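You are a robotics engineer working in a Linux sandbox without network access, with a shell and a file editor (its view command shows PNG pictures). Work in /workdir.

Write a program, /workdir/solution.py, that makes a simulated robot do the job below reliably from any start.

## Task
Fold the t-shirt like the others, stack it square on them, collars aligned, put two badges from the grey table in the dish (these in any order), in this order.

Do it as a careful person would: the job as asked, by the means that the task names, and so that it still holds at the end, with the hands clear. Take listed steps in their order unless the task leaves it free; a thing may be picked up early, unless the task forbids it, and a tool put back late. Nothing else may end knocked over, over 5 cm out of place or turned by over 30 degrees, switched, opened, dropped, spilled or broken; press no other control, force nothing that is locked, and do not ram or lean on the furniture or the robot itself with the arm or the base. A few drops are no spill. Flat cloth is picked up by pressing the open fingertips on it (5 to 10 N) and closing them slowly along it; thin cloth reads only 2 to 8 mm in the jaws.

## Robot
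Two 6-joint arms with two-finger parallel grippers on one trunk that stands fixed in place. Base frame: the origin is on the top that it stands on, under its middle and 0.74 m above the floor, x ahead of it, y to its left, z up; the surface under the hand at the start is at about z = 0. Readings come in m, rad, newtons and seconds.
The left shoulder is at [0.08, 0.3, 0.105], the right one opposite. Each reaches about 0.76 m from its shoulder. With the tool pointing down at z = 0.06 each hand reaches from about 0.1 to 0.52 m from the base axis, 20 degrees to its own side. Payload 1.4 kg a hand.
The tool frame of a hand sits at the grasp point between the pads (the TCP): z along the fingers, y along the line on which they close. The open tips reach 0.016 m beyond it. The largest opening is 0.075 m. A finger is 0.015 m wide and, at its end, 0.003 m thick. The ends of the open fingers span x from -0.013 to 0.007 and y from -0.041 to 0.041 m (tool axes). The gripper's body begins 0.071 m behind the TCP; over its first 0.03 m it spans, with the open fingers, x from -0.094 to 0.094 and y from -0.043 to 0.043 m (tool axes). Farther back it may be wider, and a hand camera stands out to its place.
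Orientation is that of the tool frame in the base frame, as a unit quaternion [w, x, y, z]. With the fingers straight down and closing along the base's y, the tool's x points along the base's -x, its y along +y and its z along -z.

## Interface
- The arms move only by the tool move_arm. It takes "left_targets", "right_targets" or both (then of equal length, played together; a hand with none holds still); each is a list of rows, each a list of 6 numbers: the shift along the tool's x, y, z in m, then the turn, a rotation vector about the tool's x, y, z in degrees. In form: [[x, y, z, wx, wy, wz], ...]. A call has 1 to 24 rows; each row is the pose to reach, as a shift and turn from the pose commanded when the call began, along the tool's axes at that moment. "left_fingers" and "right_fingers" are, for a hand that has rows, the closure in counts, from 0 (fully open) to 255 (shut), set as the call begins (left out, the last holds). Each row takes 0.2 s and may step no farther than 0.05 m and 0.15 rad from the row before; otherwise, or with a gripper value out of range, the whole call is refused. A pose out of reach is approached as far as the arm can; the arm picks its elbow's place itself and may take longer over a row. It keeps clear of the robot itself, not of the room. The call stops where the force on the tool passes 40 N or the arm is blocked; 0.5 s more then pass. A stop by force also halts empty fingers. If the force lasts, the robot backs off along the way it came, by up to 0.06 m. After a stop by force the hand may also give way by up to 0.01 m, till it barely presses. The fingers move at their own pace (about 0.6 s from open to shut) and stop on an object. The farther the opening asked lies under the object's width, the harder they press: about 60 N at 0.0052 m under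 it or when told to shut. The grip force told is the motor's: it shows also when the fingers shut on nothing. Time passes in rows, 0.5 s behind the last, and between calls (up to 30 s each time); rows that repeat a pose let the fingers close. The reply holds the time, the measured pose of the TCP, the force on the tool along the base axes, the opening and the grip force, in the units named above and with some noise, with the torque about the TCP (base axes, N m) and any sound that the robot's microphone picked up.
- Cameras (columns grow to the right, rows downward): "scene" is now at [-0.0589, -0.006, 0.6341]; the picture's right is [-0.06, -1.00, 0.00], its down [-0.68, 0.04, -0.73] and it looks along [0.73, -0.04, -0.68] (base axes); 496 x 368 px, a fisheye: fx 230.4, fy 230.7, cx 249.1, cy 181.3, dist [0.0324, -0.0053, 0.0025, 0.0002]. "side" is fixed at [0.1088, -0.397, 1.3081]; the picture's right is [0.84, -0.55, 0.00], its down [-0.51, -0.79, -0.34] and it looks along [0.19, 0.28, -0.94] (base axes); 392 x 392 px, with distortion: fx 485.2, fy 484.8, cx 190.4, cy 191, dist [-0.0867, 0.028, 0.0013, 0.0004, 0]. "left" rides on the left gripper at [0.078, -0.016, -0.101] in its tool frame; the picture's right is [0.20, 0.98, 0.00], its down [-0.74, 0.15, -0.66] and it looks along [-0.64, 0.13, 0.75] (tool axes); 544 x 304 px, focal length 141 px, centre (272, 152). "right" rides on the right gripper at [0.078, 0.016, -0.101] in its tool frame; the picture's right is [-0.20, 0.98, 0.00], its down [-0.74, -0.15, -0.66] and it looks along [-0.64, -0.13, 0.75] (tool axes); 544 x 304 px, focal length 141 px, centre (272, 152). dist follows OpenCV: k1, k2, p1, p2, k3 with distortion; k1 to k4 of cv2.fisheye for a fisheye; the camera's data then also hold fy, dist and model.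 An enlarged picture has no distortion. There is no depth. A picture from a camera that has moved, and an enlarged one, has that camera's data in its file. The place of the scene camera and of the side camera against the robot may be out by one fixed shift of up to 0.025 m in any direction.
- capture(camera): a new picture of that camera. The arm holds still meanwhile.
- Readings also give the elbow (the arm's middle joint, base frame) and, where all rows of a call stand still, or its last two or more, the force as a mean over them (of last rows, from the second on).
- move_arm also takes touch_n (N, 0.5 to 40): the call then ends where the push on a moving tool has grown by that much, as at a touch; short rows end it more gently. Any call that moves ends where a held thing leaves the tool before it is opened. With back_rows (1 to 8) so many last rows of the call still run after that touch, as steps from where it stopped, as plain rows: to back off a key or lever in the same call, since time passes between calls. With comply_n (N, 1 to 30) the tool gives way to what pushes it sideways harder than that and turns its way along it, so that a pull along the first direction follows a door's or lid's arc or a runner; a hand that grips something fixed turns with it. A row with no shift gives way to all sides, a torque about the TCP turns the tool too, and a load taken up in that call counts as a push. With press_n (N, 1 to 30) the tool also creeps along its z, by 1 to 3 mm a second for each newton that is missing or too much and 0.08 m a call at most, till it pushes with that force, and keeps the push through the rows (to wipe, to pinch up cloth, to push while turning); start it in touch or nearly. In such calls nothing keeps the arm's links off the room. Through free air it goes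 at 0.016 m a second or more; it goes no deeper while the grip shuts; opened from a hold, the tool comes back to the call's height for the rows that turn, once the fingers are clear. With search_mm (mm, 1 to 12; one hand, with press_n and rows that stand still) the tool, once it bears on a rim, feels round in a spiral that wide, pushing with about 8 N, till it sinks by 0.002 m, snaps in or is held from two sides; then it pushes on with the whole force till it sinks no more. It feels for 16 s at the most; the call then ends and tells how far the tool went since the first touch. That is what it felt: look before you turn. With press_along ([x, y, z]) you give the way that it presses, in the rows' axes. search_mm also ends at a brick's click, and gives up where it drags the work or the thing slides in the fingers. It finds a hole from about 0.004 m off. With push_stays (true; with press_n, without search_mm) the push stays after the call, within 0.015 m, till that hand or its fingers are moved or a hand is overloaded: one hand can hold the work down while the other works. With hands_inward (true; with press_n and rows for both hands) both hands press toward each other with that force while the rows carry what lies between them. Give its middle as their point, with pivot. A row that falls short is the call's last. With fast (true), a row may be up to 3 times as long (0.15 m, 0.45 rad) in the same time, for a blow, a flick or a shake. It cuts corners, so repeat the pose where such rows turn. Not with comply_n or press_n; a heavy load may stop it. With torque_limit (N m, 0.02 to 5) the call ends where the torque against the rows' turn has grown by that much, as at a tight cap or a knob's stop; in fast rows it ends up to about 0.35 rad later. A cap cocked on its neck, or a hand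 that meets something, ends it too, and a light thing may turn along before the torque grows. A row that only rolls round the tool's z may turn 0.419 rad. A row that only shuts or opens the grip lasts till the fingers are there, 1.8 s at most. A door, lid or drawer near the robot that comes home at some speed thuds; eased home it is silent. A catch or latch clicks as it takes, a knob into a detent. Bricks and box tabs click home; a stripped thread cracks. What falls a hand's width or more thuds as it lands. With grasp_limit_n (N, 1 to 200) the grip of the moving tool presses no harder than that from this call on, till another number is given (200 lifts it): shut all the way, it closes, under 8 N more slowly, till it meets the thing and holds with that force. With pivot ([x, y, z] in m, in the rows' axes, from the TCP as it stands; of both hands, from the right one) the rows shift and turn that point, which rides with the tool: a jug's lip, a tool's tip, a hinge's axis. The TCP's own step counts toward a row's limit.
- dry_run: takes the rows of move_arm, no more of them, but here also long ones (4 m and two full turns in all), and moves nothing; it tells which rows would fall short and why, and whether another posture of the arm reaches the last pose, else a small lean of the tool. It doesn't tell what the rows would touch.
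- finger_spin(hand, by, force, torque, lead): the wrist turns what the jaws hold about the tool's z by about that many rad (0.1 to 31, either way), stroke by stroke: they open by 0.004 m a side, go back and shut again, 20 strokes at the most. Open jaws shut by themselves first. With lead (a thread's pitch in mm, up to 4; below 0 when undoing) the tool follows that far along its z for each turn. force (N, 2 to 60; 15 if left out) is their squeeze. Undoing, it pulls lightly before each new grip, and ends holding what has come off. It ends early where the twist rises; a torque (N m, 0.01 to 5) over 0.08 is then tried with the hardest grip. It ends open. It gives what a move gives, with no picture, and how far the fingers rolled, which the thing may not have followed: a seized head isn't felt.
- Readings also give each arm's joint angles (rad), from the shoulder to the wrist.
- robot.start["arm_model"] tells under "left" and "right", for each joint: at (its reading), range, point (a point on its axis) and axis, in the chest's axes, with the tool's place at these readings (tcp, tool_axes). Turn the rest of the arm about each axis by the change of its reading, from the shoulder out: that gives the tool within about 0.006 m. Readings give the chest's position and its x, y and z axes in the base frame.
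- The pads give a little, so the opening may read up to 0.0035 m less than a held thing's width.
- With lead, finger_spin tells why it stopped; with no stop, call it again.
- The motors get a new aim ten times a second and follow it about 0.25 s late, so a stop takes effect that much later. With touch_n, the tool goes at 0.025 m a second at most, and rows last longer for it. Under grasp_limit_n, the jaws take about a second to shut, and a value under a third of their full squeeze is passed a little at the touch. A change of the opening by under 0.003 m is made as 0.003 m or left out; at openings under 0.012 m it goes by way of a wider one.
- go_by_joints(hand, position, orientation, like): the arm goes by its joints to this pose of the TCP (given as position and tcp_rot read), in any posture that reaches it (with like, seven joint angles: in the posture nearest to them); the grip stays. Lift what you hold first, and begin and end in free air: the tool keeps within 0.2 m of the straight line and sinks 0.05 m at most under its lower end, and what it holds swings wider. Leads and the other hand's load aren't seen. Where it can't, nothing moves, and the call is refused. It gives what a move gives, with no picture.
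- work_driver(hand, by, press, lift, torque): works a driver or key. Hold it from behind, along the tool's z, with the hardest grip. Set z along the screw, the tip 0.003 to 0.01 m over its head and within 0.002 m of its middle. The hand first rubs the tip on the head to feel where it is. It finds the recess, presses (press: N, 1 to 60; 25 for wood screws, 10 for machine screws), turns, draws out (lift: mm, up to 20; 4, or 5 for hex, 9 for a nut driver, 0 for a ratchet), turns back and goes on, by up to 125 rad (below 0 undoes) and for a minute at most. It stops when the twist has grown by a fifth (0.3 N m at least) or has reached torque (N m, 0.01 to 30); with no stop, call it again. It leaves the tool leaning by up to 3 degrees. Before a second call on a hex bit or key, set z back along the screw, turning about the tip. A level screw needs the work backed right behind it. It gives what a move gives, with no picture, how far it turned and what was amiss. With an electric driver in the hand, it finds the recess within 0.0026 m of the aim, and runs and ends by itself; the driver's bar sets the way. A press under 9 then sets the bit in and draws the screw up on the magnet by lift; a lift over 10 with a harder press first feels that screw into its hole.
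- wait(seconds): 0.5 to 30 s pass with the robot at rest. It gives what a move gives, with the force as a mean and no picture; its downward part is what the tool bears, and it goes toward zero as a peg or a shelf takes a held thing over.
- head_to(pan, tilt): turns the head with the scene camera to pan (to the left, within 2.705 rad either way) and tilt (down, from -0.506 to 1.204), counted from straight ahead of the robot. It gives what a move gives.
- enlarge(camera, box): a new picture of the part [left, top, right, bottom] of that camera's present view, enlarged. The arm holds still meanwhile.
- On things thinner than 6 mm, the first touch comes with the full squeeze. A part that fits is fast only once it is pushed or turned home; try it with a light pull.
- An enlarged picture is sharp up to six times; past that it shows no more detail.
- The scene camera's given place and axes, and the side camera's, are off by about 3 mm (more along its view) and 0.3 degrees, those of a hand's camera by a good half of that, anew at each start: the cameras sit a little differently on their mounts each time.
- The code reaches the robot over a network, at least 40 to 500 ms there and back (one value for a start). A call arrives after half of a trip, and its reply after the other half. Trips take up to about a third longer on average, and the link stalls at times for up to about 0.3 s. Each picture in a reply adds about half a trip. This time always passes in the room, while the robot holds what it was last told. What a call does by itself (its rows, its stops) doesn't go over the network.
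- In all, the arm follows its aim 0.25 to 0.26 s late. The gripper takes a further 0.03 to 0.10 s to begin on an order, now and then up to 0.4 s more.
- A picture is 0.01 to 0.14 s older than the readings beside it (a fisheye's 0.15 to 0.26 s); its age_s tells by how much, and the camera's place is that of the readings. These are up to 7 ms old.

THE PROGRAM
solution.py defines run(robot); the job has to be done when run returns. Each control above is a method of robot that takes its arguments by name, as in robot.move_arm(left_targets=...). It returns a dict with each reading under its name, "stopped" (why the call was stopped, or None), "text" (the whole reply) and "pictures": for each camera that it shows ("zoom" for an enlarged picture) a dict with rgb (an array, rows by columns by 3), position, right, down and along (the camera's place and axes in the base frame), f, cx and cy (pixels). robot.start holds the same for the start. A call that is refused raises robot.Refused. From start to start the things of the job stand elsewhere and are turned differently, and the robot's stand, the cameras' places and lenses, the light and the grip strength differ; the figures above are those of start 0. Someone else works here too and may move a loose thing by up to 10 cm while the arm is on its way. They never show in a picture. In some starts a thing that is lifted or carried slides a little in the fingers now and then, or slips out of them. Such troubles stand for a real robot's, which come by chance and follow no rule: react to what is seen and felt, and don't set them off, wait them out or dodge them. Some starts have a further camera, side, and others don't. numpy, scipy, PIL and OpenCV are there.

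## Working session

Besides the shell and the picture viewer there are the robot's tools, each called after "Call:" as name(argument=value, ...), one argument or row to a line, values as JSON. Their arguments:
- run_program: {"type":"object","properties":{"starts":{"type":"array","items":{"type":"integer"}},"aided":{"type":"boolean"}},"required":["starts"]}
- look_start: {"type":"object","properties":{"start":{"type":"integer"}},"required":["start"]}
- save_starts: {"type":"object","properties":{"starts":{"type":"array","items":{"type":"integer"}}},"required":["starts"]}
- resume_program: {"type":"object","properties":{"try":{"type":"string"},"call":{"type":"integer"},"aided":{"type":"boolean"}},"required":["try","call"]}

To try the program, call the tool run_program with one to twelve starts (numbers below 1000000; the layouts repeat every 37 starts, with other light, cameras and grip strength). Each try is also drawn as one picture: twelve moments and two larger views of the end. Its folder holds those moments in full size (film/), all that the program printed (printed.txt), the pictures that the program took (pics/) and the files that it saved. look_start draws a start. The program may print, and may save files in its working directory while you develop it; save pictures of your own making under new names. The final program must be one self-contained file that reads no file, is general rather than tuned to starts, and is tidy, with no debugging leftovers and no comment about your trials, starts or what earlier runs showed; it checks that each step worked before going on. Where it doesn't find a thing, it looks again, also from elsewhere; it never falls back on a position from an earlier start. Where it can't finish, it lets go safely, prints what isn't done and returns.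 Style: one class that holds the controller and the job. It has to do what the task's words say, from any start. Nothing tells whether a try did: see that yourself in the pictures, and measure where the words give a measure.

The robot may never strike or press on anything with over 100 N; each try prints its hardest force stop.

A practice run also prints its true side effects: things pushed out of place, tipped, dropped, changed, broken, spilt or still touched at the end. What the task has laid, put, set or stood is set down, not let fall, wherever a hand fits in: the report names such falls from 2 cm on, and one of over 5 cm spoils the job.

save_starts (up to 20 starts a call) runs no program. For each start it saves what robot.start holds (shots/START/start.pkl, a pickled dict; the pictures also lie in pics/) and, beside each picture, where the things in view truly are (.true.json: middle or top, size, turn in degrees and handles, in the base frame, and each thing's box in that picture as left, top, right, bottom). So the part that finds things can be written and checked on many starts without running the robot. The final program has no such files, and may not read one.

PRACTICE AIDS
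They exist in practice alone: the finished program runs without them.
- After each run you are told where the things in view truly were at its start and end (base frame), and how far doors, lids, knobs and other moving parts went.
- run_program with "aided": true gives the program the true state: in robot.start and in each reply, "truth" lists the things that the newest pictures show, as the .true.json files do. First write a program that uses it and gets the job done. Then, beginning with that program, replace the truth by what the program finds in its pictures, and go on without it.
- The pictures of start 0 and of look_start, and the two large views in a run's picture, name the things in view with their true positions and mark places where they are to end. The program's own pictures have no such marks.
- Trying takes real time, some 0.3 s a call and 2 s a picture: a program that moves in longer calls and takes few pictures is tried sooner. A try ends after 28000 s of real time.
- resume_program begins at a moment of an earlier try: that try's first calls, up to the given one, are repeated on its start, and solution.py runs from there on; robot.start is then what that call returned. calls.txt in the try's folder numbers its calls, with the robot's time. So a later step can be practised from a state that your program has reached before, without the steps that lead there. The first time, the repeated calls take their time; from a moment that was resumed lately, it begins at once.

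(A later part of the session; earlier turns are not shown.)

```bash
cd /workdir/src; cat c_vision.py d_things.py
```

```text
    def calibrate(self):
        """Find the head camera's shift from the bolt holes in the arms' foot plates."""
        pictures, pixels, places = [], [], []
        for side in (1, -1):
            place = np.array([PLATE_HOLES[0], side * PLATE_HOLES[1], 0.0])
            picture = self.close_up(rectangle(place, 0, 0.14, 0.14))
            grey = cv2.GaussianBlur(cv2.cvtColor(picture["rgb"], cv2.COLOR_RGB2GRAY), (0, 0), 1.5)
            bright = grey > np.mean(np.percentile(grey, [15, 60]))
            _, _, stats, centres = cv2.connectedComponentsWithStats(bright.astype(np.uint8))
            holes = [centre for (_, _, width, height, area), centre in zip(stats, centres)
                     if 40 < area < 500 and area > 0.6 * width * height and 0.6 < width / height < 1.6]
            if len(holes) == 4:
                pictures.append(picture)
                pixels.append(np.mean(holes, axis=0) + 0.5)
                places.append(place)

        def misfit(shift):
            errors = [project(picture, place - shift) - pixel for picture, pixel, place in zip(pictures, pixels, places)]
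            return np.concatenate([*errors, 100 * shift])

        self.camera_shift = self.camera_shift + optimize.least_squares(misfit, np.zeros(3)).x

    def find_table(self, pictures):
        """The table's far edge and its two ends, from pictures in which the arms hide different parts."""
        maps = [sample(picture, level(0)) for picture in pictures]
        masks = colours(pictures[0], level(0))
        ignored = morph(masks["cloth"] | masks["blue"], cv2.MORPH_DILATE, 0.02)
        rows, span = np.nonzero(MAP_X > 0.44)[0][::-1], np.abs(MAP_Y) < 0.35
        strength = edge_strength(maps[0][rows][:, span], ignored[rows][:, span])
        first = np.argmax(strength > min(0.07, 0.6 * strength.max()))
        self.table_far = MAP_X[rows[first + np.argmax(strength[first:first + 8])]]
        span = (MAP_X > -0.04) & (MAP_X < self.table_far)
        strength = np.mean([edge_strength(rgb[span].swapaxes(0, 1), ignored[span].T) for rgb in maps], axis=0)
        strength = np.sqrt(strength * (np.abs(MAP_Y) > 0.32))
        apart = int(TABLE_LENGTH / CELL)
        near = ndimage.maximum_filter1d(strength, 15)
        left = np.argmax(near[:-apart] + near[apart:] + 0.3 * (strength[:-apart] + strength[apart:]))
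        self.table_left, self.table_right = MAP_Y[left], MAP_Y[left + apart]

    def find_pile(self, masks, camera, near=None):
        """The pile's (x, y, yaw), with the yaw pointing from the collar to the fold."""
        cloth = solid(masks["cloth"], 0.004) & (GRID[..., 0] < self.table_far + 0.08)
        depth = cv2.distanceTransform(cloth.astype(np.uint8), cv2.DIST_L2, 5) * CELL
        if near is not None:
            depth[np.linalg.norm(GRID - near[:2], axis=-1) > 0.15] = 0
        seeds = []
        while depth.max() > 0.05 and len(seeds) < 16:
            peak = GRID[np.unravel_index(np.argmax(depth), depth.shape)]
            seeds += seeds_at(camera, peak, PILE)
            depth[np.linalg.norm(GRID - peak, axis=-1) < 0.1] = 0
        if not seeds:
            raise RuntimeError("the pile was not found")
        pose = fit_box(cloth, camera, PILE, seeds)[0]
        top = seen_on_table(camera, rectangle(pose, pose[2], 0.9 * PILE[0], 0.9 * PILE[1]) + PILE[2] * Z)
        marks = masks["print"] & filled(top)
        towards_fold = GRID[marks].mean(0) - top.mean(0)[:2] if marks.any() else np.zeros(2)
        fits = [fit_box(cloth, camera, PILE, [pose + [0, 0, quarter * np.pi / 2]]) for quarter in range(4)]
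        return max(fits, key=lambda fit: fit[1] + 10 * towards_fold @ heading(fit[0][2])[:2])

    def on_top(self, camera, height):
        """Map mask of where things of this height may show on the right hand's part of the table."""
        far, right, _ = seen_on_table(camera, np.array([self.table_far - 0.008, self.table_right + 0.008, height]))
        return (GRID[..., 0] < far) & (GRID[..., 1] < 0.25) & (GRID[..., 1] > right)

    def find_dish(self, blue, camera):
        """The dish's pose, or None."""
        shapes = [filled(GRID[blob]) for blob in blobs(morph(blue & self.on_top(camera, DISH[2]), cv2.MORPH_CLOSE, 0.01))]
        fits = [fit_box(shape, camera, DISH, seeds_at(camera, GRID[shape].mean(0), DISH))
                for shape in shapes if 0.5 < area(shape) / (DISH[0] * DISH[1]) < 3.5]
        pose, quality = max(fits, key=lambda fit: fit[1], default=(None, 0))
        return pose if quality > 0.6 and pose[0] < self.table_far and pose[1] > self.table_right else None

    def survey(self):
        """Calibrate, find the table and the pile, and choose the planning frame."""
        self.call("head_to", pan=0.0, tilt=HEAD_TILT)
        self.mirror = 1
        self.park(FRONT, FRONT)
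        self.scene()
        self.calibrate()
        pictures = [self.keep('survey', self.scene())]
        for stance in ((ACROSS, FRONT), (FRONT, ACROSS)):
            self.park(*stance)
            pictures.append(self.keep('survey', self.scene()))
        self.find_table(pictures)
        masks = united([colours(picture, level(0)) for picture in pictures])
        pile, quality = self.find_pile(masks, pictures[0]["position"])
        self.note('survey', self.camera_shift, self.table_far, self.table_left, self.table_right, pile, quality)
        if pile[1] < 0:
            self.mirror = -self.mirror
            self.table_left, self.table_right = -self.table_right, -self.table_left
        self.pile = pile * [1, self.mirror, self.mirror]
        self.middle = max(float(np.clip(self.pile[1] - 0.38, -0.05, -0.02)), self.table_right + 0.41)
        self.look_at_pile(anew=True)

    def look_at_pile(self, anew=False):
        """Measure the pile near where it is thought to be."""
        views = []
        for left in [BEHIND if self.pile[1] > 0.38 else FRONT] + [ACROSS] * int(self.pile[1] > 0.33):
            self.park(left if left != BEHIND or self.table_left > 0.67 else FRONT)
            picture = self.keep('pile', self.close_up(rectangle(self.pile, 0, 0.42, 0.42) + 0.04 * Z))
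            views.append(colours(picture, level(0 if self.pile_by_print is None else PILE[2] + PACKAGE_HEIGHT)))
        masks, camera = united(views), picture["position"]
        if anew:
            pose, quality = self.find_pile(masks, camera, self.pile)
        elif self.pile_by_print is not None:
            pose, quality = compose(print_pose(masks, filled(rectangle(self.pile, 0, 0.36, 0.36))), self.pile_by_print), 1.0
        else:
            size = (*PILE[:2], PILE[2] + PACKAGE_HEIGHT * self.stacked)
            shifts = [np.r_[reach * heading(angle)[:2], 0] for reach in (0.03, 0.08) for angle in np.arange(5) * 1.26]
            pose, quality = fit_box(solid(masks["cloth"], 0.004), camera, size, [self.pile + shift for shift in shifts])
        self.note('pile seen', pose, quality, self.slabs())
        if quality < 0.3:
            raise RuntimeError("the pile was not seen clearly")
        self.pile = np.array([*pose[:2], wrap(pose[2])])
        return self.pile

    # ---------------------------------------------------------------- the dish and the badges

    def look_at_things(self):
        """Poses of the dish and of the badges on the table, and where a badge shows in the dish, or None."""
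        badges, blue, inside = [], *np.zeros((2, *GRID.shape[:2]), bool)
        region = rectangle([0.29, self.table_right / 2 + 0.11], 0, 0.66, 0.26 - self.table_right)
        for right in (ASIDE, FRONT, ACROSS, BEHIND):
            self.park(FRONT, right)
            picture = self.keep('things', self.close_up(region))
            masks, camera = colours(picture, level(0)), picture["position"]
            blue |= masks["blue"]
            dish = self.find_dish(blue, camera)
            if dish is None:
                continue
            self.dish_yaw = dish[2] = self.dish_yaw + wrap(2 * (dish[2] - self.dish_yaw)) / 2
            within = box_shadow(camera, dish, DISH, -0.004)
            if np.any(masks["red"] & within):
                inside |= self.look_at_red(dish) & within
            for speck in blobs(morph(masks["red"] & self.on_top(camera, BADGE[2]) & ~within, cv2.MORPH_CLOSE, 0.012)):
                spot = GRID[speck].mean(0)
                if area(speck) > 0.0001 and all(distance(spot, badge) > 0.035 for badge in badges):
                    parts = blobs(self.look_at_red(spot) & ~within & morph(speck, cv2.MORPH_DILATE, 0.03))
                    badges += [pose for pose in (fit_badge(GRID[part], camera) for part in parts[:1]) if pose is not None]
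            marked = area(inside) / (BADGE[0] * BADGE[1])
            placed = int(marked > 0.3) + int(marked > 1.45)
            self.note('things', dish, [b.round(3).tolist() for b in badges], marked, self.things())
            if len(badges) + placed >= 2:
                return dish, badges, GRID[inside].mean(0) if placed else None
        raise RuntimeError("the dish and the two badges were not all found")

    def look_at_red(self, spot):
        """Map mask of the badges round a spot, from a close picture."""
        picture = self.keep('red', self.close_up(rectangle(spot, 0, 0.2, 0.2)))
        return ndimage.binary_fill_holes(morph(colours(picture, level(0))["red"], cv2.MORPH_CLOSE, 0.006))

    def plan_carry(self, thing, goals, holds, others):
        """The right hand's poses to take a thing and to set it down at one of the goals, and its opening.

        A hold is (x, y, closing direction, opening, cost) in the thing's own frame. The fingers keep off the
        other things' (pose, size).
        """
        choices = []
        for goal, (*hold, opening, cost) in itertools.product(goals, holds):
            grips = [compose(place, np.array(hold)) for place in (thing, goal)]
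            fingers = on_table(grips[0], [[opening / 2 + 0.004, 0], [-opening / 2 - 0.004, 0]])
            room = min([box_distance(pose, size, fingers).min() for pose, size in others], default=1.0)
            for turn, tilt in itertools.product((0, np.pi), np.arange(-5, 6) * 0.125):
                poses = [(at_height(grip, TIPS), about(Z, grip[2] + turn - np.pi / 2) @ about(Y, tilt) @ DOWN)
                         for grip in grips]
                (first, first_margin), (last, last_margin) = (self.joints("right", *pose) for pose in poses)
                raised = min(self.joints("right", point + 0.04 * Z, rotation)[1] for point, rotation in poses)
                twist = wrap(goal[2] - thing[2]) - (last[0] - first[0]) - (first[5] - last[5])
                if (min(first_margin, last_margin, raised) > 0.08 and abs(twist) < 2
                        and all(self.off_base("right", *pose) for pose in poses)):
                    strain = abs(tilt) + 0.05 * (abs(first[5]) + abs(last[5]))
                    choices.append((cost + strain + 100 * max(0.018 - room, 0), *poses, opening))
        for _, take, put, opening in sorted(choices, key=lambda choice: choice[0])[:12]:
            if self.feasible({"right": self.route("right", take) + self.low_way(take, put, 0.04) + [put]}):
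                return take, put, opening
        raise RuntimeError("the hand cannot reach the thing and its place")

    def low_way(self, take, put, lift):
        """Poses round the right arm's base that keep a carried thing level, a little above the table."""
        ends = [np.r_[distance(point, self.base("right")), self.azimuth("right", point), point[2] + lift]
                for point, _ in (take, put)]
        rolls = [self.joints("right", *pose)[0] @ [1, 0, 0, 0, 0, -1] for pose in (take, put)]
        turn = Rotation.from_matrix(put[1] @ take[1].T).as_rotvec()[2]
        turn += 2 * np.pi * np.round((rolls[1] - rolls[0] - turn) / (2 * np.pi))
        return [(self.polar("right", *ends[0] + (ends[1] - ends[0]) * share), about(Z, turn * share) @ take[1])
                for share in np.linspace(0, 1, 5)]

    def carry(self, take, put, opening, widths, floor=0.0):
        """Take a thing whose width lies between these two, and set it down; whether all went well."""
        dish = widths[0] < 0.01
        rise = 0.006 * dish - 0.003 * (not dish)
        self.travel({"right": self.shifted("right", 0.05 * Z, take)}, opening=opening, height=0.1)
        self.keep('hover', self.hand_view("right"), take=take, put=put)
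        done = self.lower("right", self.shifted("right", rise * Z, take))
        if done:
            self.stay(["right"], 1, opening=0.0)
            self.note('took', self.info('right'))
            done = widths[0] < self.gap("right") < widths[1]
        if done:
            rise = self.position("right")[2] - TIPS
            try:
                self.move({"right": self.low_way(take, put, rise + (0.028 if dish else 0.04))}, speed=0.15)
                self.keep('carried', self.hand_view("right"), take=take, put=put)
            except RuntimeError as error:
                self.note(error)
                done = False
            done = done and self.gap("right") > widths[0]
            if done:
                self.lower("right", self.shifted("right", (rise + floor) * Z, put))
            elif self.gap("right") > widths[0]:
                self.lower("right", self.shifted("right", (TIPS + rise - self.position("right")[2]) * Z))
            self.note('put', self.info('right'))
        self.stay(["right"], 1, opening=min(self.gap("right") + (0.025 if dish else 0.01), FULL_OPENING))
        self.move({"right": [self.shifted("right", 0.07 * Z)]}, speed=0.15)
        return done

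    def carry_dish(self, dish, goal, badges):
        if self.dish_home is None:
            self.dish_home = dish
        holds = [(*(DISH[side % 2] / 2 - 0.005) * heading(side * np.pi / 2)[:2], side * np.pi / 2, 0.04, 0.15 * (1 - side % 2))
                 for side in range(4)]
        if self.carry(*self.plan_carry(dish, [goal], holds, [(badge, BADGE) for badge in badges]), (0.0003, 0.015)):
            self.dish_yaw = goal[2]

    def carry_badge(self, badge, goals, dish, badges, floor=0.0):
        holds = [(0, 0, np.pi / 2, FULL_OPENING, 0.0), (0, 0, 0.0, FULL_OPENING, 0.6)]
        holds += [(along, 0, np.pi / 2, 0.054, 0.2 + 10 * abs(along)) for along in (0, 0.012, -0.012)]
        others = [(dish, DISH)] + [(other, BADGE) for other in badges if other is not badge]
        self.carry(*self.plan_carry(badge, goals, holds, others), (0.025, 0.066), floor)

    def set_aside(self, badge, dish, badges, berth):
        """Move a badge to a free place, off the dish's berth too; False if it lies at the best one already."""
        others = [(other, 0.065) for other in badges if other is not badge]
        spot = self.free_place(badge, BADGE, others + [(dish, 0.09), (berth, 0.09)])
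        if distance(spot, badge) < 0.025:
            return False
        self.carry_badge(badge, [np.r_[spot, yaw] for yaw in (0, np.pi)], dish, badges)
        return True

    def free_place(self, thing, size, others):
        """The nearest spot beside the work area where a thing is clear of the others' (place, radius)."""
        spots = GRID[::3, ::3].reshape(-1, 2)
        x, y = spots.T
        radius = np.linalg.norm(spots - self.base("right")[:2], axis=1)
        free = (radius > 0.21) & (radius < 0.45) & (x > 0.0) & (x < self.table_far - 0.05)
        free &= y > self.table_right + 0.035 + 0.05 * size[0]
        for place, reach in others:
            free &= np.linalg.norm(spots - place[:2], axis=1) > reach + size[0] / 2
        intrusion = np.maximum(y + size[0] / 2 + 0.01 - (self.middle - WORK_WIDTH / 2), 0)
        return spots[np.argmin(np.where(free, np.linalg.norm(spots - thing[:2], axis=1) + 10 * intrusion, np.inf))]

    def in_the_way(self, thing, size):
        corners = rectangle(thing, thing[2], *size[:2])
        return corners[:, 1].max() > self.middle - WORK_WIDTH / 2 + 0.02 and corners[:, 0].max() > 0.11

    def clear_table(self):
        """Set the dish and the badges aside where they are in the shirt's way."""
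        for _ in range(9):
            dish, badges, _ = self.look_at_things()
            berth = self.free_place(np.array([0.2, dish[1]]), DISH, [])
            crowded = self.in_the_way(dish, DISH) and distance(dish, berth) > 0.03
            movers = [badge for badge in badges
                      if (distance(badge, berth) < 0.11 if crowded else self.in_the_way(badge, BADGE))]
            if not any(self.set_aside(badge, dish, badges, berth if crowded else dish) for badge in movers):
                if not crowded:
                    return
                self.carry_dish(dish, np.r_[berth, dish[2] - wrap(4 * dish[2]) / 4], badges)
        raise RuntimeError("the table could not be cleared")

    def return_dish(self):
        """Put the dish back where it stood."""
        for _ in range(6):
            dish, badges, _ = self.look_at_things()
            home = self.dish_home
            if home is None or distance(dish, home) < 0.02 and abs(wrap(dish[2] - home[2])) < 0.2:
                self.dish_home = None
                return
            if not any(self.set_aside(badge, dish, badges, home) for badge in badges if distance(badge, home) < 0.1):
                self.carry_dish(dish, home, badges)
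        raise RuntimeError("the dish did not get back to its place")

    def put_badges(self):
        """Set the badges in the dish, side by side."""
        for _ in range(8):
            dish, badges, taken = self.look_at_things()
            if not badges:
                return
            spot = on_table(dish, [-0.026 if taken is not None and in_frame(dish, taken)[0] > 0 else 0.026, 0])
            goals = [np.r_[spot, dish[2] + yaw] for yaw in (np.pi / 2, -np.pi / 2)]
            self.carry_badge(badges[0], goals, dish, badges, floor=0.006)
        raise RuntimeError("the badges did not get into the dish")
```

```bash
cd /workdir/src; sed -n 325,369p a_head.py; sed -n 1,35p b_motion.py; cat dev_tail.py; cat f_cloth.py
```

```text
    hull = cv2.convexHull(np.float32(GRID[mask]))
    least, hem = 0.27, None
    for tolerance in 0.008, 0.014, 0.022:
        corners = cv2.approxPolyDP(hull, tolerance, True)[:, 0].astype(float)
        for start, end in zip(corners, np.roll(corners, -1, 0)):
            length = distance(start, end)
            flaw = max(3 * (length - 2 * HALF_SHIRT[0, 1]), 1.5 * (2 * HALF_SHIRT[0, 1] - length)) + (length < 0.19)
            pose = np.r_[(start + end) / 2, bearing(end - start) + np.pi / 2]
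            if flaw < least and not (held and all(abs(in_frame(pose, spot)[0]) < 0.06 for spot in held)):
                depth, across = np.moveaxis(in_frame(pose, GRID), -1, 0)
                beyond = np.abs(across) - length / 2
                flaw += np.mean(~mask[(depth > 0.008) & (depth < 0.025) & (beyond < -0.02)])
                flaw += 2 * np.mean(~mask[(depth > 0.02) & (depth < 0.22) & (beyond < -0.025)])
                flaw += np.mean(mask[(depth > 0) & (depth < 0.12) & (beyond > 0.02) & (beyond < 0.06)])
                if flaw < least:
                    least, hem = flaw, (pose, length)
    return hem


def print_pose(masks, within):
    """Pose of the shirt's print: the middle of its letters, and the yaw from these to its stripes."""
    stripes, letters = (morph(morph(masks[name] & within, cv2.MORPH_CLOSE, 0.006), cv2.MORPH_OPEN, 0.004)
                        for name in ("stripes", "letters"))
    if area(stripes) < 0.0006 or area(letters) < 0.001:
        raise RuntimeError("the shirt's print does not show")
    middle = GRID[letters].mean(0)
    return np.r_[middle, bearing(GRID[stripes].mean(0) - middle)]


def relative(pose, other):
    """Another pose, told in the frame of a pose."""
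    return np.r_[in_frame(pose, other), wrap(other[2] - pose[2])]


def corner_near(points, spot, outward, radius=0.08):
    """Of the points round a spot, or else of the nearest, the one that lies farthest in a direction."""
    away = np.linalg.norm(points - spot[:2], axis=1)
    near = points[away < max(radius, away.min() + 0.02)]
    return near[np.argmax(near @ outward[:2])]


def hold_at(points, corner):
    """Where to pinch a corner of cloth: (x, y, direction in which the fingers close)."""
    spot = points[np.linalg.norm(points - corner, axis=1) < 0.036].mean(0)
    return np.r_[spot, bearing(corner - spot) + np.pi / 2]

class ShirtJob:
    """Controller and job. A step that fails raises RuntimeError, and is then tried afresh."""

    def __init__(self, robot):
        self.robot = robot
        self.state = dict(robot.start)
        self.mirror = 1
        self.camera_shift = np.zeros(3)
        self.overview = None
        self.table_far = self.table_left = self.table_right = None
        self.middle = 0.0           # y of the line along which the shirt is laid out
        self.pile = None            # (x, y, yaw) of the pile as last seen
        self.pile_home = None       # where the pile lay before it was moved
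        self.push_height = 0.0285   # of the TCP when the fingertips clear the table and meet the pile's lowest shirt
        self.dish_home = None       # where the dish stood before it was moved
        self.dish_yaw = 0.0         # followed from look to look, as the dish's two ends are alike
        self.cloth_middle = None    # of the shirt as last seen
        self.stacked = False
        self.pile_by_print = None   # the pile's pose, told from the print of the shirt that was stacked on it

    # ---------------------------------------------------------------- readings and kinematics

    def call(self, control, **arguments):
        try:
            reply = getattr(self.robot, control)(**arguments)
        except self.robot.Refused as refusal:
            raise RuntimeError(f"{control} was refused: {refusal}") from refusal
        self.state.update(reply)
        return reply

    def real(self, hand):
        return hand if self.mirror > 0 else OTHER[hand]

    def flip(self):

import time, pickle
class Dev(ShirtJob):
    def __init__(self,robot):
        super().__init__(robot);self.t0=time.time();self.n=0
        if 'left_position' not in self.state: self.call('wait',seconds=0.5)
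        self.calls=0
    def call(self,control,**a):
        self.calls=getattr(self,'calls',0)+1
        return super().call(control,**a)
    def note(self,*a):
        a=[np.round(x,3).tolist() if isinstance(x,(np.ndarray,float,np.floating)) else x for x in a]
        with open('log.txt','a') as f: print('[%5.0f|%5.0f|%3d]'%(self.state['time_s'],time.time()-self.t0,self.calls),*a,file=f)
    def info(self,h):
        s=self.state;r=self.real(h)
        return '%s p%s f%s gap%.4f'%(h[0],self.position(h).round(3).tolist(),s[r+'_force'],s[r+'_finger_gap'])
    def true(self,name): return [t for t in self.state.get('truth',[]) if t['name']==name]
    def memory(self): return {k:v for k,v in self.__dict__.items() if k not in('robot','state','t0','n','calls')}
    def keep(self,tag,pic,**extra):
        self.n+=1
        cv2.imwrite('k%02d_%s.jpg'%(self.n,tag),pic['rgb'][:,:,::-1],[1,92])
        pickle.dump((dict(pic),{k:v for k,v in self.state.items() if k!='pictures'},self.memory(),extra),open('k%02d_%s.pkl'%(self.n,tag),'wb'))
        return pic
    def side(self):
        try: self.keep('side',self.placed(self.call('capture',camera='side')['pictures']['side'],0))
        except RuntimeError: pass
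    def slabs(self):
        T=sorted(self.true('folded yellow t-shirt'),key=lambda t:t['centre'][2]);m=self.mirror
        return [(t['centre'][0],m*t['centre'][1],round(m*float(wrap(np.radians(t['yaw']-90))),2)) for t in T]
    def shirt(self):
        T=self.true('yellow t-shirt')
        return T and (np.array(T[0]['own_corners']+[T[0]['neck']])*[1,self.mirror,1]).round(2).tolist()
    def things(self):
        m=self.mirror
        return [(t['name'][0],t['centre'][0],m*t['centre'][1],t['centre'][2],round(m*float(wrap(np.radians(t['yaw']))),2)) for t in self.true('dish')+self.true('badge')]

    # ---------------------------------------------------------------- handling cloth

    def look_at_shirt(self, z=0.004):
        self.park()
        return self.see_shirt(z)

    def see_shirt(self, z):
        """Map masks of the shirt and of its print at this height, and how strongly creases shade it."""
        picture = self.keep('shirt', self.close_up(rectangle([0.35, self.middle + 0.03], 0, 0.58, 0.76)))
        masks = colours(picture, level(z))
        camera = picture["position"] - z * Z
        cloth = masks["cloth"] & ~box_shadow(camera, self.pile, (*PILE[:2], PILE[2] - z), PILE_MARGIN)
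        parts = blobs(solid(cloth & (GRID[..., 0] < self.table_far + 0.03), 0.004))
        if not parts or area(parts[0]) < 0.008:
            raise RuntimeError("the shirt was not found")
        shade = np.log(sample(picture, level(z))[..., :2].sum(-1) + 5)
        relief = cv2.GaussianBlur(shade, (0, 0), 2) - cv2.GaussianBlur(shade, (0, 0), 8)
        inner = signed_depth(parts[0])
        self.cloth_middle = GRID[parts[0]].mean(0)
        return {**{name: mask & parts[0] for name, mask in masks.items()}, "cloth": parts[0],
                "creases": relief[inner > min(0.05, inner.max() / 2)].std()}

    def pinch(self, grips, opening=0.04):
        """Press the open fingertips on the cloth and close them; after a miss, harder and farther in."""
        self.travel({hand: self.shifted(hand, 0.05 * Z, pose) for hand, pose in grips.items()},
                    opening=opening, height=0.12)
        for push in 6, 10, 13:
            self.move({hand: [pose] for hand, pose in grips.items()}, speed=0.15)
            self.stay(grips, 5, press_n=push)
            self.stay(grips, 1, opening=0.0)
            self.note('pinch', *[self.info(hand) for hand in grips])
            grips = {hand: self.shifted(hand, 0.007 * unit(at_height(self.cloth_middle - pose[0][:2], 0)), pose)
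                     for hand, pose in grips.items() if not 0.0012 < self.gap(hand) < 0.02}
            if not grips:
                return
            self.move({hand: [self.shifted(hand, 0.03 * Z, pose)] for hand, pose in grips.items()}, opening=opening)
        raise RuntimeError("the fingers caught no cloth")

    def holds(self, hand):
        return 0.0004 < self.gap(hand) < 0.02

    def check_hold(self, hands=HANDS):
        if not all(self.holds(hand) for hand in hands):
            raise RuntimeError("the cloth slipped out of the fingers")

    def release(self, hands=HANDS, back=0.0):
        """Let go and draw the fingers out of the cloth: straight up, or apart where the arms would meet."""
        self.stay(hands, 1, opening=max(0.028, *map(self.gap, hands)))
        out = {hand: self.shifted(hand, -back * self.rotation(hand)[:, 2] + 0.005 * Z) for hand in hands}
        for aside in 0.0, 0.04:
            paths = {hand: [pose, self.shifted(hand, 0.07 * Z + SIDE[hand] * aside * Y, pose)] for hand, pose in out.items()}
            if self.clear(paths):
                break
        with contextlib.suppress(RuntimeError):
            self.move(paths, speed=0.24)

    def corner_grips(self, middle, yaw, width, leans, forward=0.0):
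        """Poses of both hands astride the two ends of an edge that lies across the yaw.

        The hands lean in from the sides to keep clear of each other, and may be tipped forward.
        """
        along, across = heading(yaw), heading(yaw + np.pi / 2)
        tip = about(across, -forward)
        return {hand: self.gripping(hand, middle + SIDE[hand] * width / 2 * across, tip @ along,
                                    tip @ (-SIDE[hand] * np.sin(lean) * across - np.cos(lean) * Z),
                                    SIDE[hand] * across - 0.3 * along) for hand, lean in zip(HANDS, leans)}

    def carry_cloth(self, poses, speed=0.15):
        """Move both hands through pairs of poses, and check that they still hold the cloth."""
        self.move({hand: [pair[hand] for pair in poses] for hand in HANDS}, speed)
        self.check_hold()

    @staticmethod
    def measure_folded(mask):
        """Middle, yaw, length and width of a folded shirt that lies roughly along x."""
        points = GRID[mask]
        best = None
        for yaw in np.arange(-0.4, 0.4, 0.01):
            axes = about(Z, yaw)[:2, :2]
            low, high = np.percentile(points @ axes, [1, 99], axis=0)
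            if best is None or np.prod(high - low) < np.prod(best[2]):
                best = at_height(axes @ (low + high) / 2, 0), yaw, high - low
        return best[0], best[1], *(best[2] / 0.98)
```

```bash
cd /workdir/src; cat g_unfold.py
```

```text
    # ---------------------------------------------------------------- unfolding

    def table_grip(self, hand, hold, least_tilt=0.0, roll=0.0):
        """The pose that best pinches cloth at a hold (x, y, closing direction), with the fingertips level."""
        point = np.array([min(hold[0], self.table_far - 0.018), hold[1], TIPS])
        rolls, tilts = np.reshape(np.meshgrid(np.arange(-1.9, 1.95, 0.1), np.arange(least_tilt, 0.75, 0.06)), (2, -1))
        yaws = self.azimuth(hand, point) + rolls
        rotations = about(Z, yaws) @ about(Y, -tilts) @ DOWN
        margins = np.minimum(*(self.joints(hand, point + lift * Z, rotations)[1] for lift in (0, 0.05)))
        costs = tilts ** 2 + 0.7 * np.cos(yaws - hold[2]) ** 2 + 0.15 * (rolls - roll) ** 2
        for rotation in rotations[margins > 0.07][np.argsort(costs[margins > 0.07])]:
            if (self.off_base(hand, point, rotation) and self.wall_gap(hand, point, rotation) > 0.005
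                    and not self.touches_pile(point, rotation)):
                return point - at_height(0.008 * rotation[:, 2], 0), rotation
        raise RuntimeError("the cloth lies out of the hand's reach")

    def approach(self, grips):
        return {hand: self.route(hand, grip, height=0.12) for hand, grip in grips.items()}

    def hem_line(self):
        """How near the robot the hem is laid, for the collar to stay on the table."""
        return float(np.clip(self.table_far - 0.42, 0.115, 0.155))

    def lay_ends(self, width, final):
        """Where the hands end when they lay down cloth that they hold this far apart."""
        edge = rectangle(self.pile, self.pile[2], *PILE[:2])[:, 1].min() - PILE_MARGIN
        left = self.middle + width / 2
        if not final:
            left = min(max(left, 0.09), edge - 0.04)
        nearest = self.hem_line()
        radius = nearest + (0.01 if final else 0.02)
        ends = {}
        for hand, y in zip(HANDS, (left, left - width)):
            aside = min(abs(y - self.base(hand)[1]), radius)
            ends[hand] = np.array([max(0.06 + np.sqrt(radius ** 2 - aside ** 2), nearest), y, 0.0])
        if final:
            ends["left"][0] = ends["right"][0] = max(end[0] for end in ends.values())
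        ends["right"] = ends["left"] + width * unit(ends["right"] - ends["left"])
        return ends

    def over_end(self, hand, end, z, yaws):
        """The pose at this height on the slope down which a hand lays cloth; with yaws, the hands keep these."""
        ahead = np.interp(z, [0.04, 0.05, 0.11, 0.38, 0.47], [0.0, 0.05, 0.145, 0.41, 0.43])
        point = np.array([min(end[0] + ahead, 0.6), end[1], z])
        low_pitch = np.interp(distance(point, self.base(hand)), [0.12, 0.2], [-0.1, 0.4])
        pitch = np.interp(z, [0.05, 0.11, 0.38], [low_pitch, 0.5, 0.9])
        roll = (yaws[hand] - self.azimuth(hand, point) if yaws else
                SIDE[hand] * np.interp(z, [0.04, 0.05, 0.11, 0.38], [0.7, 0.5, 0.2, 0.0]))
        for twist in sorted(np.arange(-10, 11) * 0.1, key=abs):
            pose = self.aimed(hand, point, pitch, 0.0, roll + twist)
            if self.off_base(hand, *pose):
                break
        return pose

    def hanging(self, ends, yaws):
        """The poses in which the hands hold the cloth up before they lay it down."""
        points = {hand: end + [0.46 - (ends["left"][0] + ends["right"][0]) / 2, 0, 0.49] for hand, end in ends.items()}
        return {hand: self.aimed(hand, point, 0.9, 0.0, yaws[hand] - self.azimuth(hand, point) if yaws else 0.0)
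                for hand, point in points.items()}

    def kept_yaws(self, grips):
        """The hands' yaws that leave the corners untwisted once the line between them lies across the table."""
        turn = wrap(np.pi / 2 - bearing(grips["left"][0] - grips["right"][0]))
        return {hand: SIDE[hand] * np.clip(SIDE[hand] * (self.azimuth(hand, point) + self.wrist_angles(hand, point, rotation)[2]
                                                         + turn), -1.7, -0.35) for hand, (point, rotation) in grips.items()}

    def lift_paths(self, grips, ends, yaws):
        """From two grips on the table up to where the cloth hangs between the hands."""
        stations = []
        for poses in grips, self.hanging(ends, yaws):
            left, right = (poses[hand][0] for hand in HANDS)
            stations.append(np.r_[(left + right) / 2, wrap(bearing(left - right) - np.pi / 2), distance(left, right),
                                  np.ravel([self.wrist_angles(hand, *poses[hand]) for hand in HANDS])])
        paths = {hand: [self.shifted(hand, 0.07 * Z, grips[hand])] for hand in HANDS}
        for share, z in ((0.15, 0.2), (0.4, 0.33), (0.7, 0.43), (1.0, 0.49)):
            x, y, _, turn, width, *angles = stations[0] + (stations[1] - stations[0]) * share
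            for hand, wrist in zip(HANDS, (angles[:3], angles[3:])):
                point = np.array([x, y, z]) + SIDE[hand] * width / 2 * heading(turn + np.pi / 2)
                paths[hand].append(self.aimed(hand, point, *wrist))
        return paths

    def plan_lay(self, left, right, final):
        """Grips by which the hands can take the cloth at these holds and lift it; None if they cannot."""
        turn = wrap(np.pi / 2 - bearing(left - right))
        if abs(turn) > 2.0 or distance(left, right) < 0.15:
            return None
        ends = self.lay_ends(max(distance(left, right), HEM_SPAN * final), final)
        rolls = [np.clip(-SIDE[hand] * np.pi / 2 - turn - self.azimuth(hand, hold), -1.9, 1.9) if final else -0.6 * turn
                 for hand, hold in zip(HANDS, (left, right))]
        for tilts in (0.0, 0.0), (0.6, 0.0), (0.0, 0.6), (0.6, 0.6):
            try:
                grips = {hand: self.table_grip(hand, *choice) for hand, *choice in zip(HANDS, (left, right), tilts, rolls)}
            except RuntimeError:
                continue
            lifts = self.lift_paths(grips, ends, final and self.kept_yaws(grips))
            if self.feasible({hand: path + lifts[hand] for hand, path in self.approach(grips).items()}):
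                return grips
            self.note('no', tilts, self.state['text'][-200:])
        return None

    def look_at_hanging(self):
        """How far the upper edge of the cloth sags between the hands, and whether it hangs open with its back in view."""
        left, right = (point + 0.012 * rotation[:, 2] for point, rotation in map(self.pose, HANDS))
        drops = np.arange(-0.05, 0.42, 0.003)
        points = np.linspace(left, right, 100) - drops[:, None, None] * Z
        masks = colours(self.keep('hang', self.close_up(np.r_[points[0], points[-1]])), points)
        parts = blobs(morph(masks["cloth"], cv2.MORPH_OPEN, 0.004))
        if not parts:
            raise RuntimeError("no cloth hangs between the hands")
        sag = np.percentile(drops[np.argmax(parts[0][:, 25:75], axis=0)], 90)
        low = (drops > 0.22) & (drops < 0.37)
        return max(float(sag), 0.0), parts[0][low, 15:85].mean() > 0.85 and (masks["print"] & parts[0])[low].sum() < 60

    def hold_up(self, grips, yaws):
        """Lift the cloth by two grips and draw it taut; the hands' distance, and whether it faces the wrong way."""
        self.pinch(grips)
        width = max(distance(*map(self.position, HANDS)), HEM_SPAN * bool(yaws))
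        self.note('yaws', yaws, [self.wrist_angles(hand, *grips[hand]).round(2).tolist() for hand in HANDS])
        self.move(self.lift_paths({hand: self.pose(hand) for hand in HANDS}, self.lay_ends(width, yaws), yaws), speed=0.24)
        for _ in range(4):
            self.check_hold()
            sag, averted = self.look_at_hanging()
            taut = min(width + 0.65 * sag, 0.295 if yaws else 0.45)
            self.note('sag', width, sag, taut, averted)
            if taut < width + (0.008 if yaws else 0.02):
                break
            width = taut
            self.carry_cloth([self.hanging(self.lay_ends(width, yaws), yaws)])
        return width, averted

    def lay_down(self, width, yaws):
        """Lay the hanging cloth down toward the robot; where the hands end."""
        ends = self.lay_ends(width, yaws)
        for _ in range(8):
            path = [{hand: self.over_end(hand, ends[hand], z, yaws) for hand in HANDS} for z in (0.47, 0.38, 0.11, 0.05, 0.032)]
            if self.feasible({hand: [pair[hand] for pair in path] for hand in HANDS}):
                break
            self.note('no end', self.state['text'][-200:])
            ends = {hand: end + 0.012 * X for hand, end in ends.items()}
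        self.carry_cloth(path, speed=0.2)
        self.note('laid', self.info('left'), self.info('right'))
        self.release()
        return list(ends.values())

    def lay_sideways(self, width):
        """Lay the hanging hem down from near to far, where the hands can swap its corners; where the hands end."""
        path = [{hand: self.aimed(hand, middle + SIDE[hand] * width / 2 * heading(turn + np.pi / 2), pitch, 0.0,
                                  0.6 * (hand == "right")) for hand in HANDS} for *middle, turn, pitch in SIDEWAYS]
        self.note('sideways', self.feasible({hand: [pair[hand] for pair in path] for hand in HANDS}), self.state['text'][-200:])
        self.carry_cloth(path, speed=0.2)
        self.release()
        return [point for point, _ in path[-1].values()]

    def lay(self, grips, kind, may_swap):
        """Lift the cloth and lay it down again: sideways, if it hangs by the hem and faces the wrong way."""
        yaws = self.kept_yaws(grips) if kind == "hem" else None
        width, averted = self.hold_up(grips, yaws)
        if yaws and may_swap and averted:
            return self.lay_sideways(width), "swap"
        return self.lay_down(width, yaws)[::-1 if kind == "new left" else 1], kind

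    def draw_out(self, points):
        """Lift the cloth by the corner that stands out most and lay it down as a rope; where that corner lies."""
        reach = np.linalg.norm(points - self.base("right")[:2], axis=1)
        room = box_distance(self.pile, PILE, points)
        scores = np.linalg.norm(points - points.mean(0), axis=1) - 0.6 * points[:, 1]
        scores -= (room < 0.06) | (points[:, 0] > self.table_far)
        hand = "right" if np.any(reach < 0.58) else "left"
        if hand == "right":
            scores -= (reach > 0.61) | (reach < 0.17)
        self.pinch({hand: self.table_grip(hand, hold_at(points, points[np.argmax(scores)]))})
        if hand == "left":
            self.let_go()
            return []
        far = np.array([min(0.46, self.table_far - 0.03), self.middle + 0.17, 0.0])
        end = np.array([0.26, self.middle - 0.25, 0.0])
        self.move({hand: [self.shifted(hand, 0.15 * Z), self.aimed(hand, at_height((self.position(hand) + far) / 2, 0.42), 0.8),
                          self.aimed(hand, far + 0.48 * Z, 1.0), self.aimed(hand, far + 0.1 * (end - far) + 0.39 * Z, 0.9),
                          self.aimed(hand, far + 0.85 * (end - far) + 0.08 * Z, 0.4),
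                          self.aimed(hand, end + 0.04 * Z, 0.3)]}, speed=0.24)
        self.check_hold([hand])
        self.release([hand])
        return [end]

    def let_go(self):
        """After a mishap: lower whatever cloth hangs from the hands to the table, open them and take them away."""
        hanging = [hand for hand in HANDS if self.holds(hand) and self.position(hand)[2] > 0.12]
        others = [hand for hand in HANDS if hand not in hanging]
        if others:
            with contextlib.suppress(RuntimeError):
                self.release(others)
                self.travel({hand: self.waiting(hand, FRONT) for hand in others})
        if hanging:
            width = min(distance(*map(self.position, HANDS)), 0.3) if len(hanging) == 2 else 0.1
            with contextlib.suppress(RuntimeError):
                self.travel({hand: self.aimed(hand, [0.28, self.middle + SIDE[hand] * width / 2, 0.06], 0.6)
                             for hand in hanging}, speed=0.2, height=0.25)
            self.release(hanging)
        for hand in HANDS:
            with contextlib.suppress(RuntimeError):
                self.unlock(hand)

    @staticmethod
    def holds_by_hem(points, pose, length, face_up):
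        """Choices of holds (left, right, kind) on a shirt whose hem lies at a pose, the best first.

        The first lays the hem near with the print down. The others bring it to where the hands take it so.
        """
        local = in_frame(pose, points)
        rim = local[(local[:, 0] < 0.02) & (np.abs(local[:, 1]) < length / 2 + 0.02)]
        hem, corners, sleeves = [], [], []
        for side in (-1, 1) if face_up else (1, -1):
            across = side * (np.max(side * rim[:, 1], initial=length / 2 - 0.02) - 0.012)
            edge = np.min(local[np.abs(local[:, 1] - across) < 0.005, 0], initial=0.03)
            hem.append(np.r_[on_table(pose, [edge + 0.009, across]), pose[2]])
            corners.append(hold_at(points, corner_near(points, hem[-1], hem[-1][:2] - points.mean(0))))
            sleeves.append(hold_at(points, points[np.argmax(local @ [0.5, side] - (local[:, 0] < 0.7 * local[:, 0].max()))]))
        return [(*hem, "hem"), (*hem[::-1], "hem"), (*sleeves, "sleeves"),
                (corners[0], sleeves[0], "side"), (sleeves[1], corners[1], "side"), (*sleeves[::-1], "sleeves")]

    @staticmethod
    def holds_by_tips(points, ends):
        """Choices of holds on cloth that was just laid down: the newer held corner and the tip farthest away."""
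        middle = points.mean(0) if len(ends) == 1 else np.mean(ends, axis=0)[:2]
        choices = []
        for end in ends[::-1]:
            corner = corner_near(points, end, end[:2] - middle)
            if len(ends) == 1:
                tip = points[np.argmax(np.linalg.norm(points - corner, axis=1))]
            else:
                tip = points[np.argmax(np.abs((points - middle) @ heading(bearing(ends[0] - ends[1]) + np.pi / 2)[:2]))]
            old, new = hold_at(points, corner), hold_at(points, tip)
            choices += [(old, new, "new right"), (new, old, "new left")][::1 if corner[1] > tip[1] else -1]
        return choices

    def flat_pose(self, shirt):
        """The pose of a shirt that lies spread with its collar far, and how much of its hem is turned back; or None."""
        pose = centre_line(shirt, self.table_far)
        along, across = np.moveaxis(in_frame(pose, GRID), -1, 0)
        middle = shirt & (np.abs(across) < 0.12)
        turned = np.percentile(along[middle], 0.5) if middle.any() else 1.0
        core = (along > turned + 0.025) & (along < 0.385) & (GRID[..., 0] < self.table_far - 0.01)
        core &= np.abs(across) < np.interp(along, [0.3, 0.385], [0.135, 0.08])
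        spread = morph(shirt_shape(pose), cv2.MORPH_DILATE, 0.025)
        self.note('flat?', pose, turned, turned < 0.3 and shirt[core].mean(), area(shirt & ~spread))
        if turned < 0.07 and core.any() and shirt[core].mean() > 0.985 and area(shirt & ~spread) < 0.002:
            return pose, turned
        return None

    def tucked(self, shirt, pose):
        """The area that is missing at the worse shoulder of the flat shirt."""
        along, across = np.moveaxis(in_frame(pose, GRID), -1, 0)
        missing = shirt_shape(pose) & ~shirt & (along > 0.3) & (GRID[..., 0] < self.table_far)
        return max(area(missing & (np.abs(side * across - 0.122) < 0.042)) for side in SIDE.values())

    def spread_sleeves(self, shirt, pose):
        """Pinch both cuffs and draw them apart, to bring out a shoulder that lies tucked under."""
        grips, shifts = {}, {}
        for hand in HANDS:
            local = in_frame(pose, GRID[shirt]) * [1, SIDE[hand]]
            outward = local @ [0.15, 1] - (local[:, 0] < 0.19)
            cuff = local[outward > outward.max() - 0.018].mean(0)
            goal = [np.clip(cuff[0], 0.265, 0.3), np.interp(cuff[0], [0.22, 0.29], [0.205, 0.24])]
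            self.note('cuff', hand, cuff, goal)
            cuff, goal = on_table(pose, np.array([cuff, goal]) * [1, SIDE[hand]])
            grips[hand] = self.table_grip(hand, np.r_[cuff, pose[2]], 0.0, -SIDE[hand] * np.pi / 2)
            shifts[hand] = at_height(goal - cuff, 0.01)
        self.pinch(grips, opening=0.032)
        self.move({hand: [self.shifted(hand, 0.2 * shifts[hand] + 0.012 * Z), self.shifted(hand, shifts[hand])]
                   for hand in HANDS}, speed=0.06)
        self.note('spread', self.info('left'), self.info('right'))
        self.release()

    def look_at_laid(self):
        """The view and the flat pose of a shirt that was laid by its hem, after its shoulders are brought out."""
        for remaining in 2, 1, 0:
            view = self.look_at_shirt()
            flat = self.flat_pose(view["cloth"])
            self.note('tucked', flat and self.tucked(view["cloth"], flat[0]) * 1e4)
            if not (remaining and flat and area(view["print"]) < 0.0008 and self.tucked(view["cloth"], flat[0]) > 0.0012):
                break
            try:
                self.spread_sleeves(view["cloth"], flat[0])
            except RuntimeError as error:
                self.note('trouble', error)
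                self.let_go()
        return view, flat

    def next_holds(self, view, flat, ends, laid):
        """Choices of holds for the next lay, from what shows of the shirt and how it was laid last."""
        points, face_up = GRID[view["cloth"]], area(view["stripes"]) > 0.0005
        hem = find_hem(view["cloth"], ends)
        choices = []
        if flat:
            choices = self.holds_by_hem(points, compose(flat[0], flat[1] * X), 2 * HALF_SHIRT[0, 1], face_up)[2:]
        elif laid[-1:] == ["swap"]:
            edge = np.r_[np.mean(ends, axis=0)[:2], bearing(ends[0] - ends[1]) + np.pi / 2]
            choices = self.holds_by_hem(points, edge, HEM_SPAN, False)
        elif laid[-1:] == ["hem"] and area(view["cloth"]) > 0.1 and not (hem and hem[0][0] < self.table_far - 0.02):
            choices = self.holds_by_hem(points, np.r_[np.mean(ends, axis=0)[:2], 0], HEM_SPAN, face_up)[2:]
        elif hem:
            covered = abs(wrap(hem[0][2] - np.pi)) < 0.8 and area(view["print"]) < 0.0005
            choices = self.holds_by_hem(points, *hem, face_up or covered)
        choices = [choice for choice in choices if laid[-2:] != 2 * [choice[2]] and laid[-1:] != ["failed " + choice[2]]]
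        if ends and not (len(laid) > 4 and all(kind.startswith("new") for kind in laid[-5:])):
            choices += self.holds_by_tips(points, ends)
        return choices

    def unfold(self):
        """Lay the shirt down by ever better corners, till it lies flat and face down with its hem near; its pose."""
        ends, laid = [], []
        for _ in range(self.rounds):
            view, flat = self.look_at_laid() if laid[-1:] == ["hem"] else (self.look_at_shirt(), None)
            self.note('seen', area(view["cloth"]), area(view["print"]), area(view["stripes"]), view["creases"])
            if flat and area(view["print"]) < 0.0008:
                (pose, turned), leeway = flat, max(laid.count("hem") - 2, 0)
                placed = abs(pose[2]) < 0.2 and abs(pose[1] - self.middle) < 0.05 and pose[0] < min(0.21, self.table_far - 0.345)
                if (placed and view["creases"] < 0.045 + 0.008 * leeway and turned < 0.035 + 0.01 * leeway
                        and self.tucked(view["cloth"], pose) < 0.0018):
                    return pose
            kind = "rope"
            try:
                for left, right, kind in self.next_holds(view, flat, ends, laid):
                    grips = self.plan_lay(left, right, kind == "hem")
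                    self.note('pair', left, right, kind, grips is not None, self.calls)
                    if grips:
                        ends, kind = self.lay(grips, kind, laid[-1:] != ["swap"])
                        break
                else:
                    kind = "rope"
                    ends = self.draw_out(GRID[view["cloth"]])
            except RuntimeError as error:
                self.note('trouble', error)
                self.let_go()
                ends, kind = [], "failed " + kind
            laid.append(kind)
        raise RuntimeError("the shirt could not be laid flat")
```

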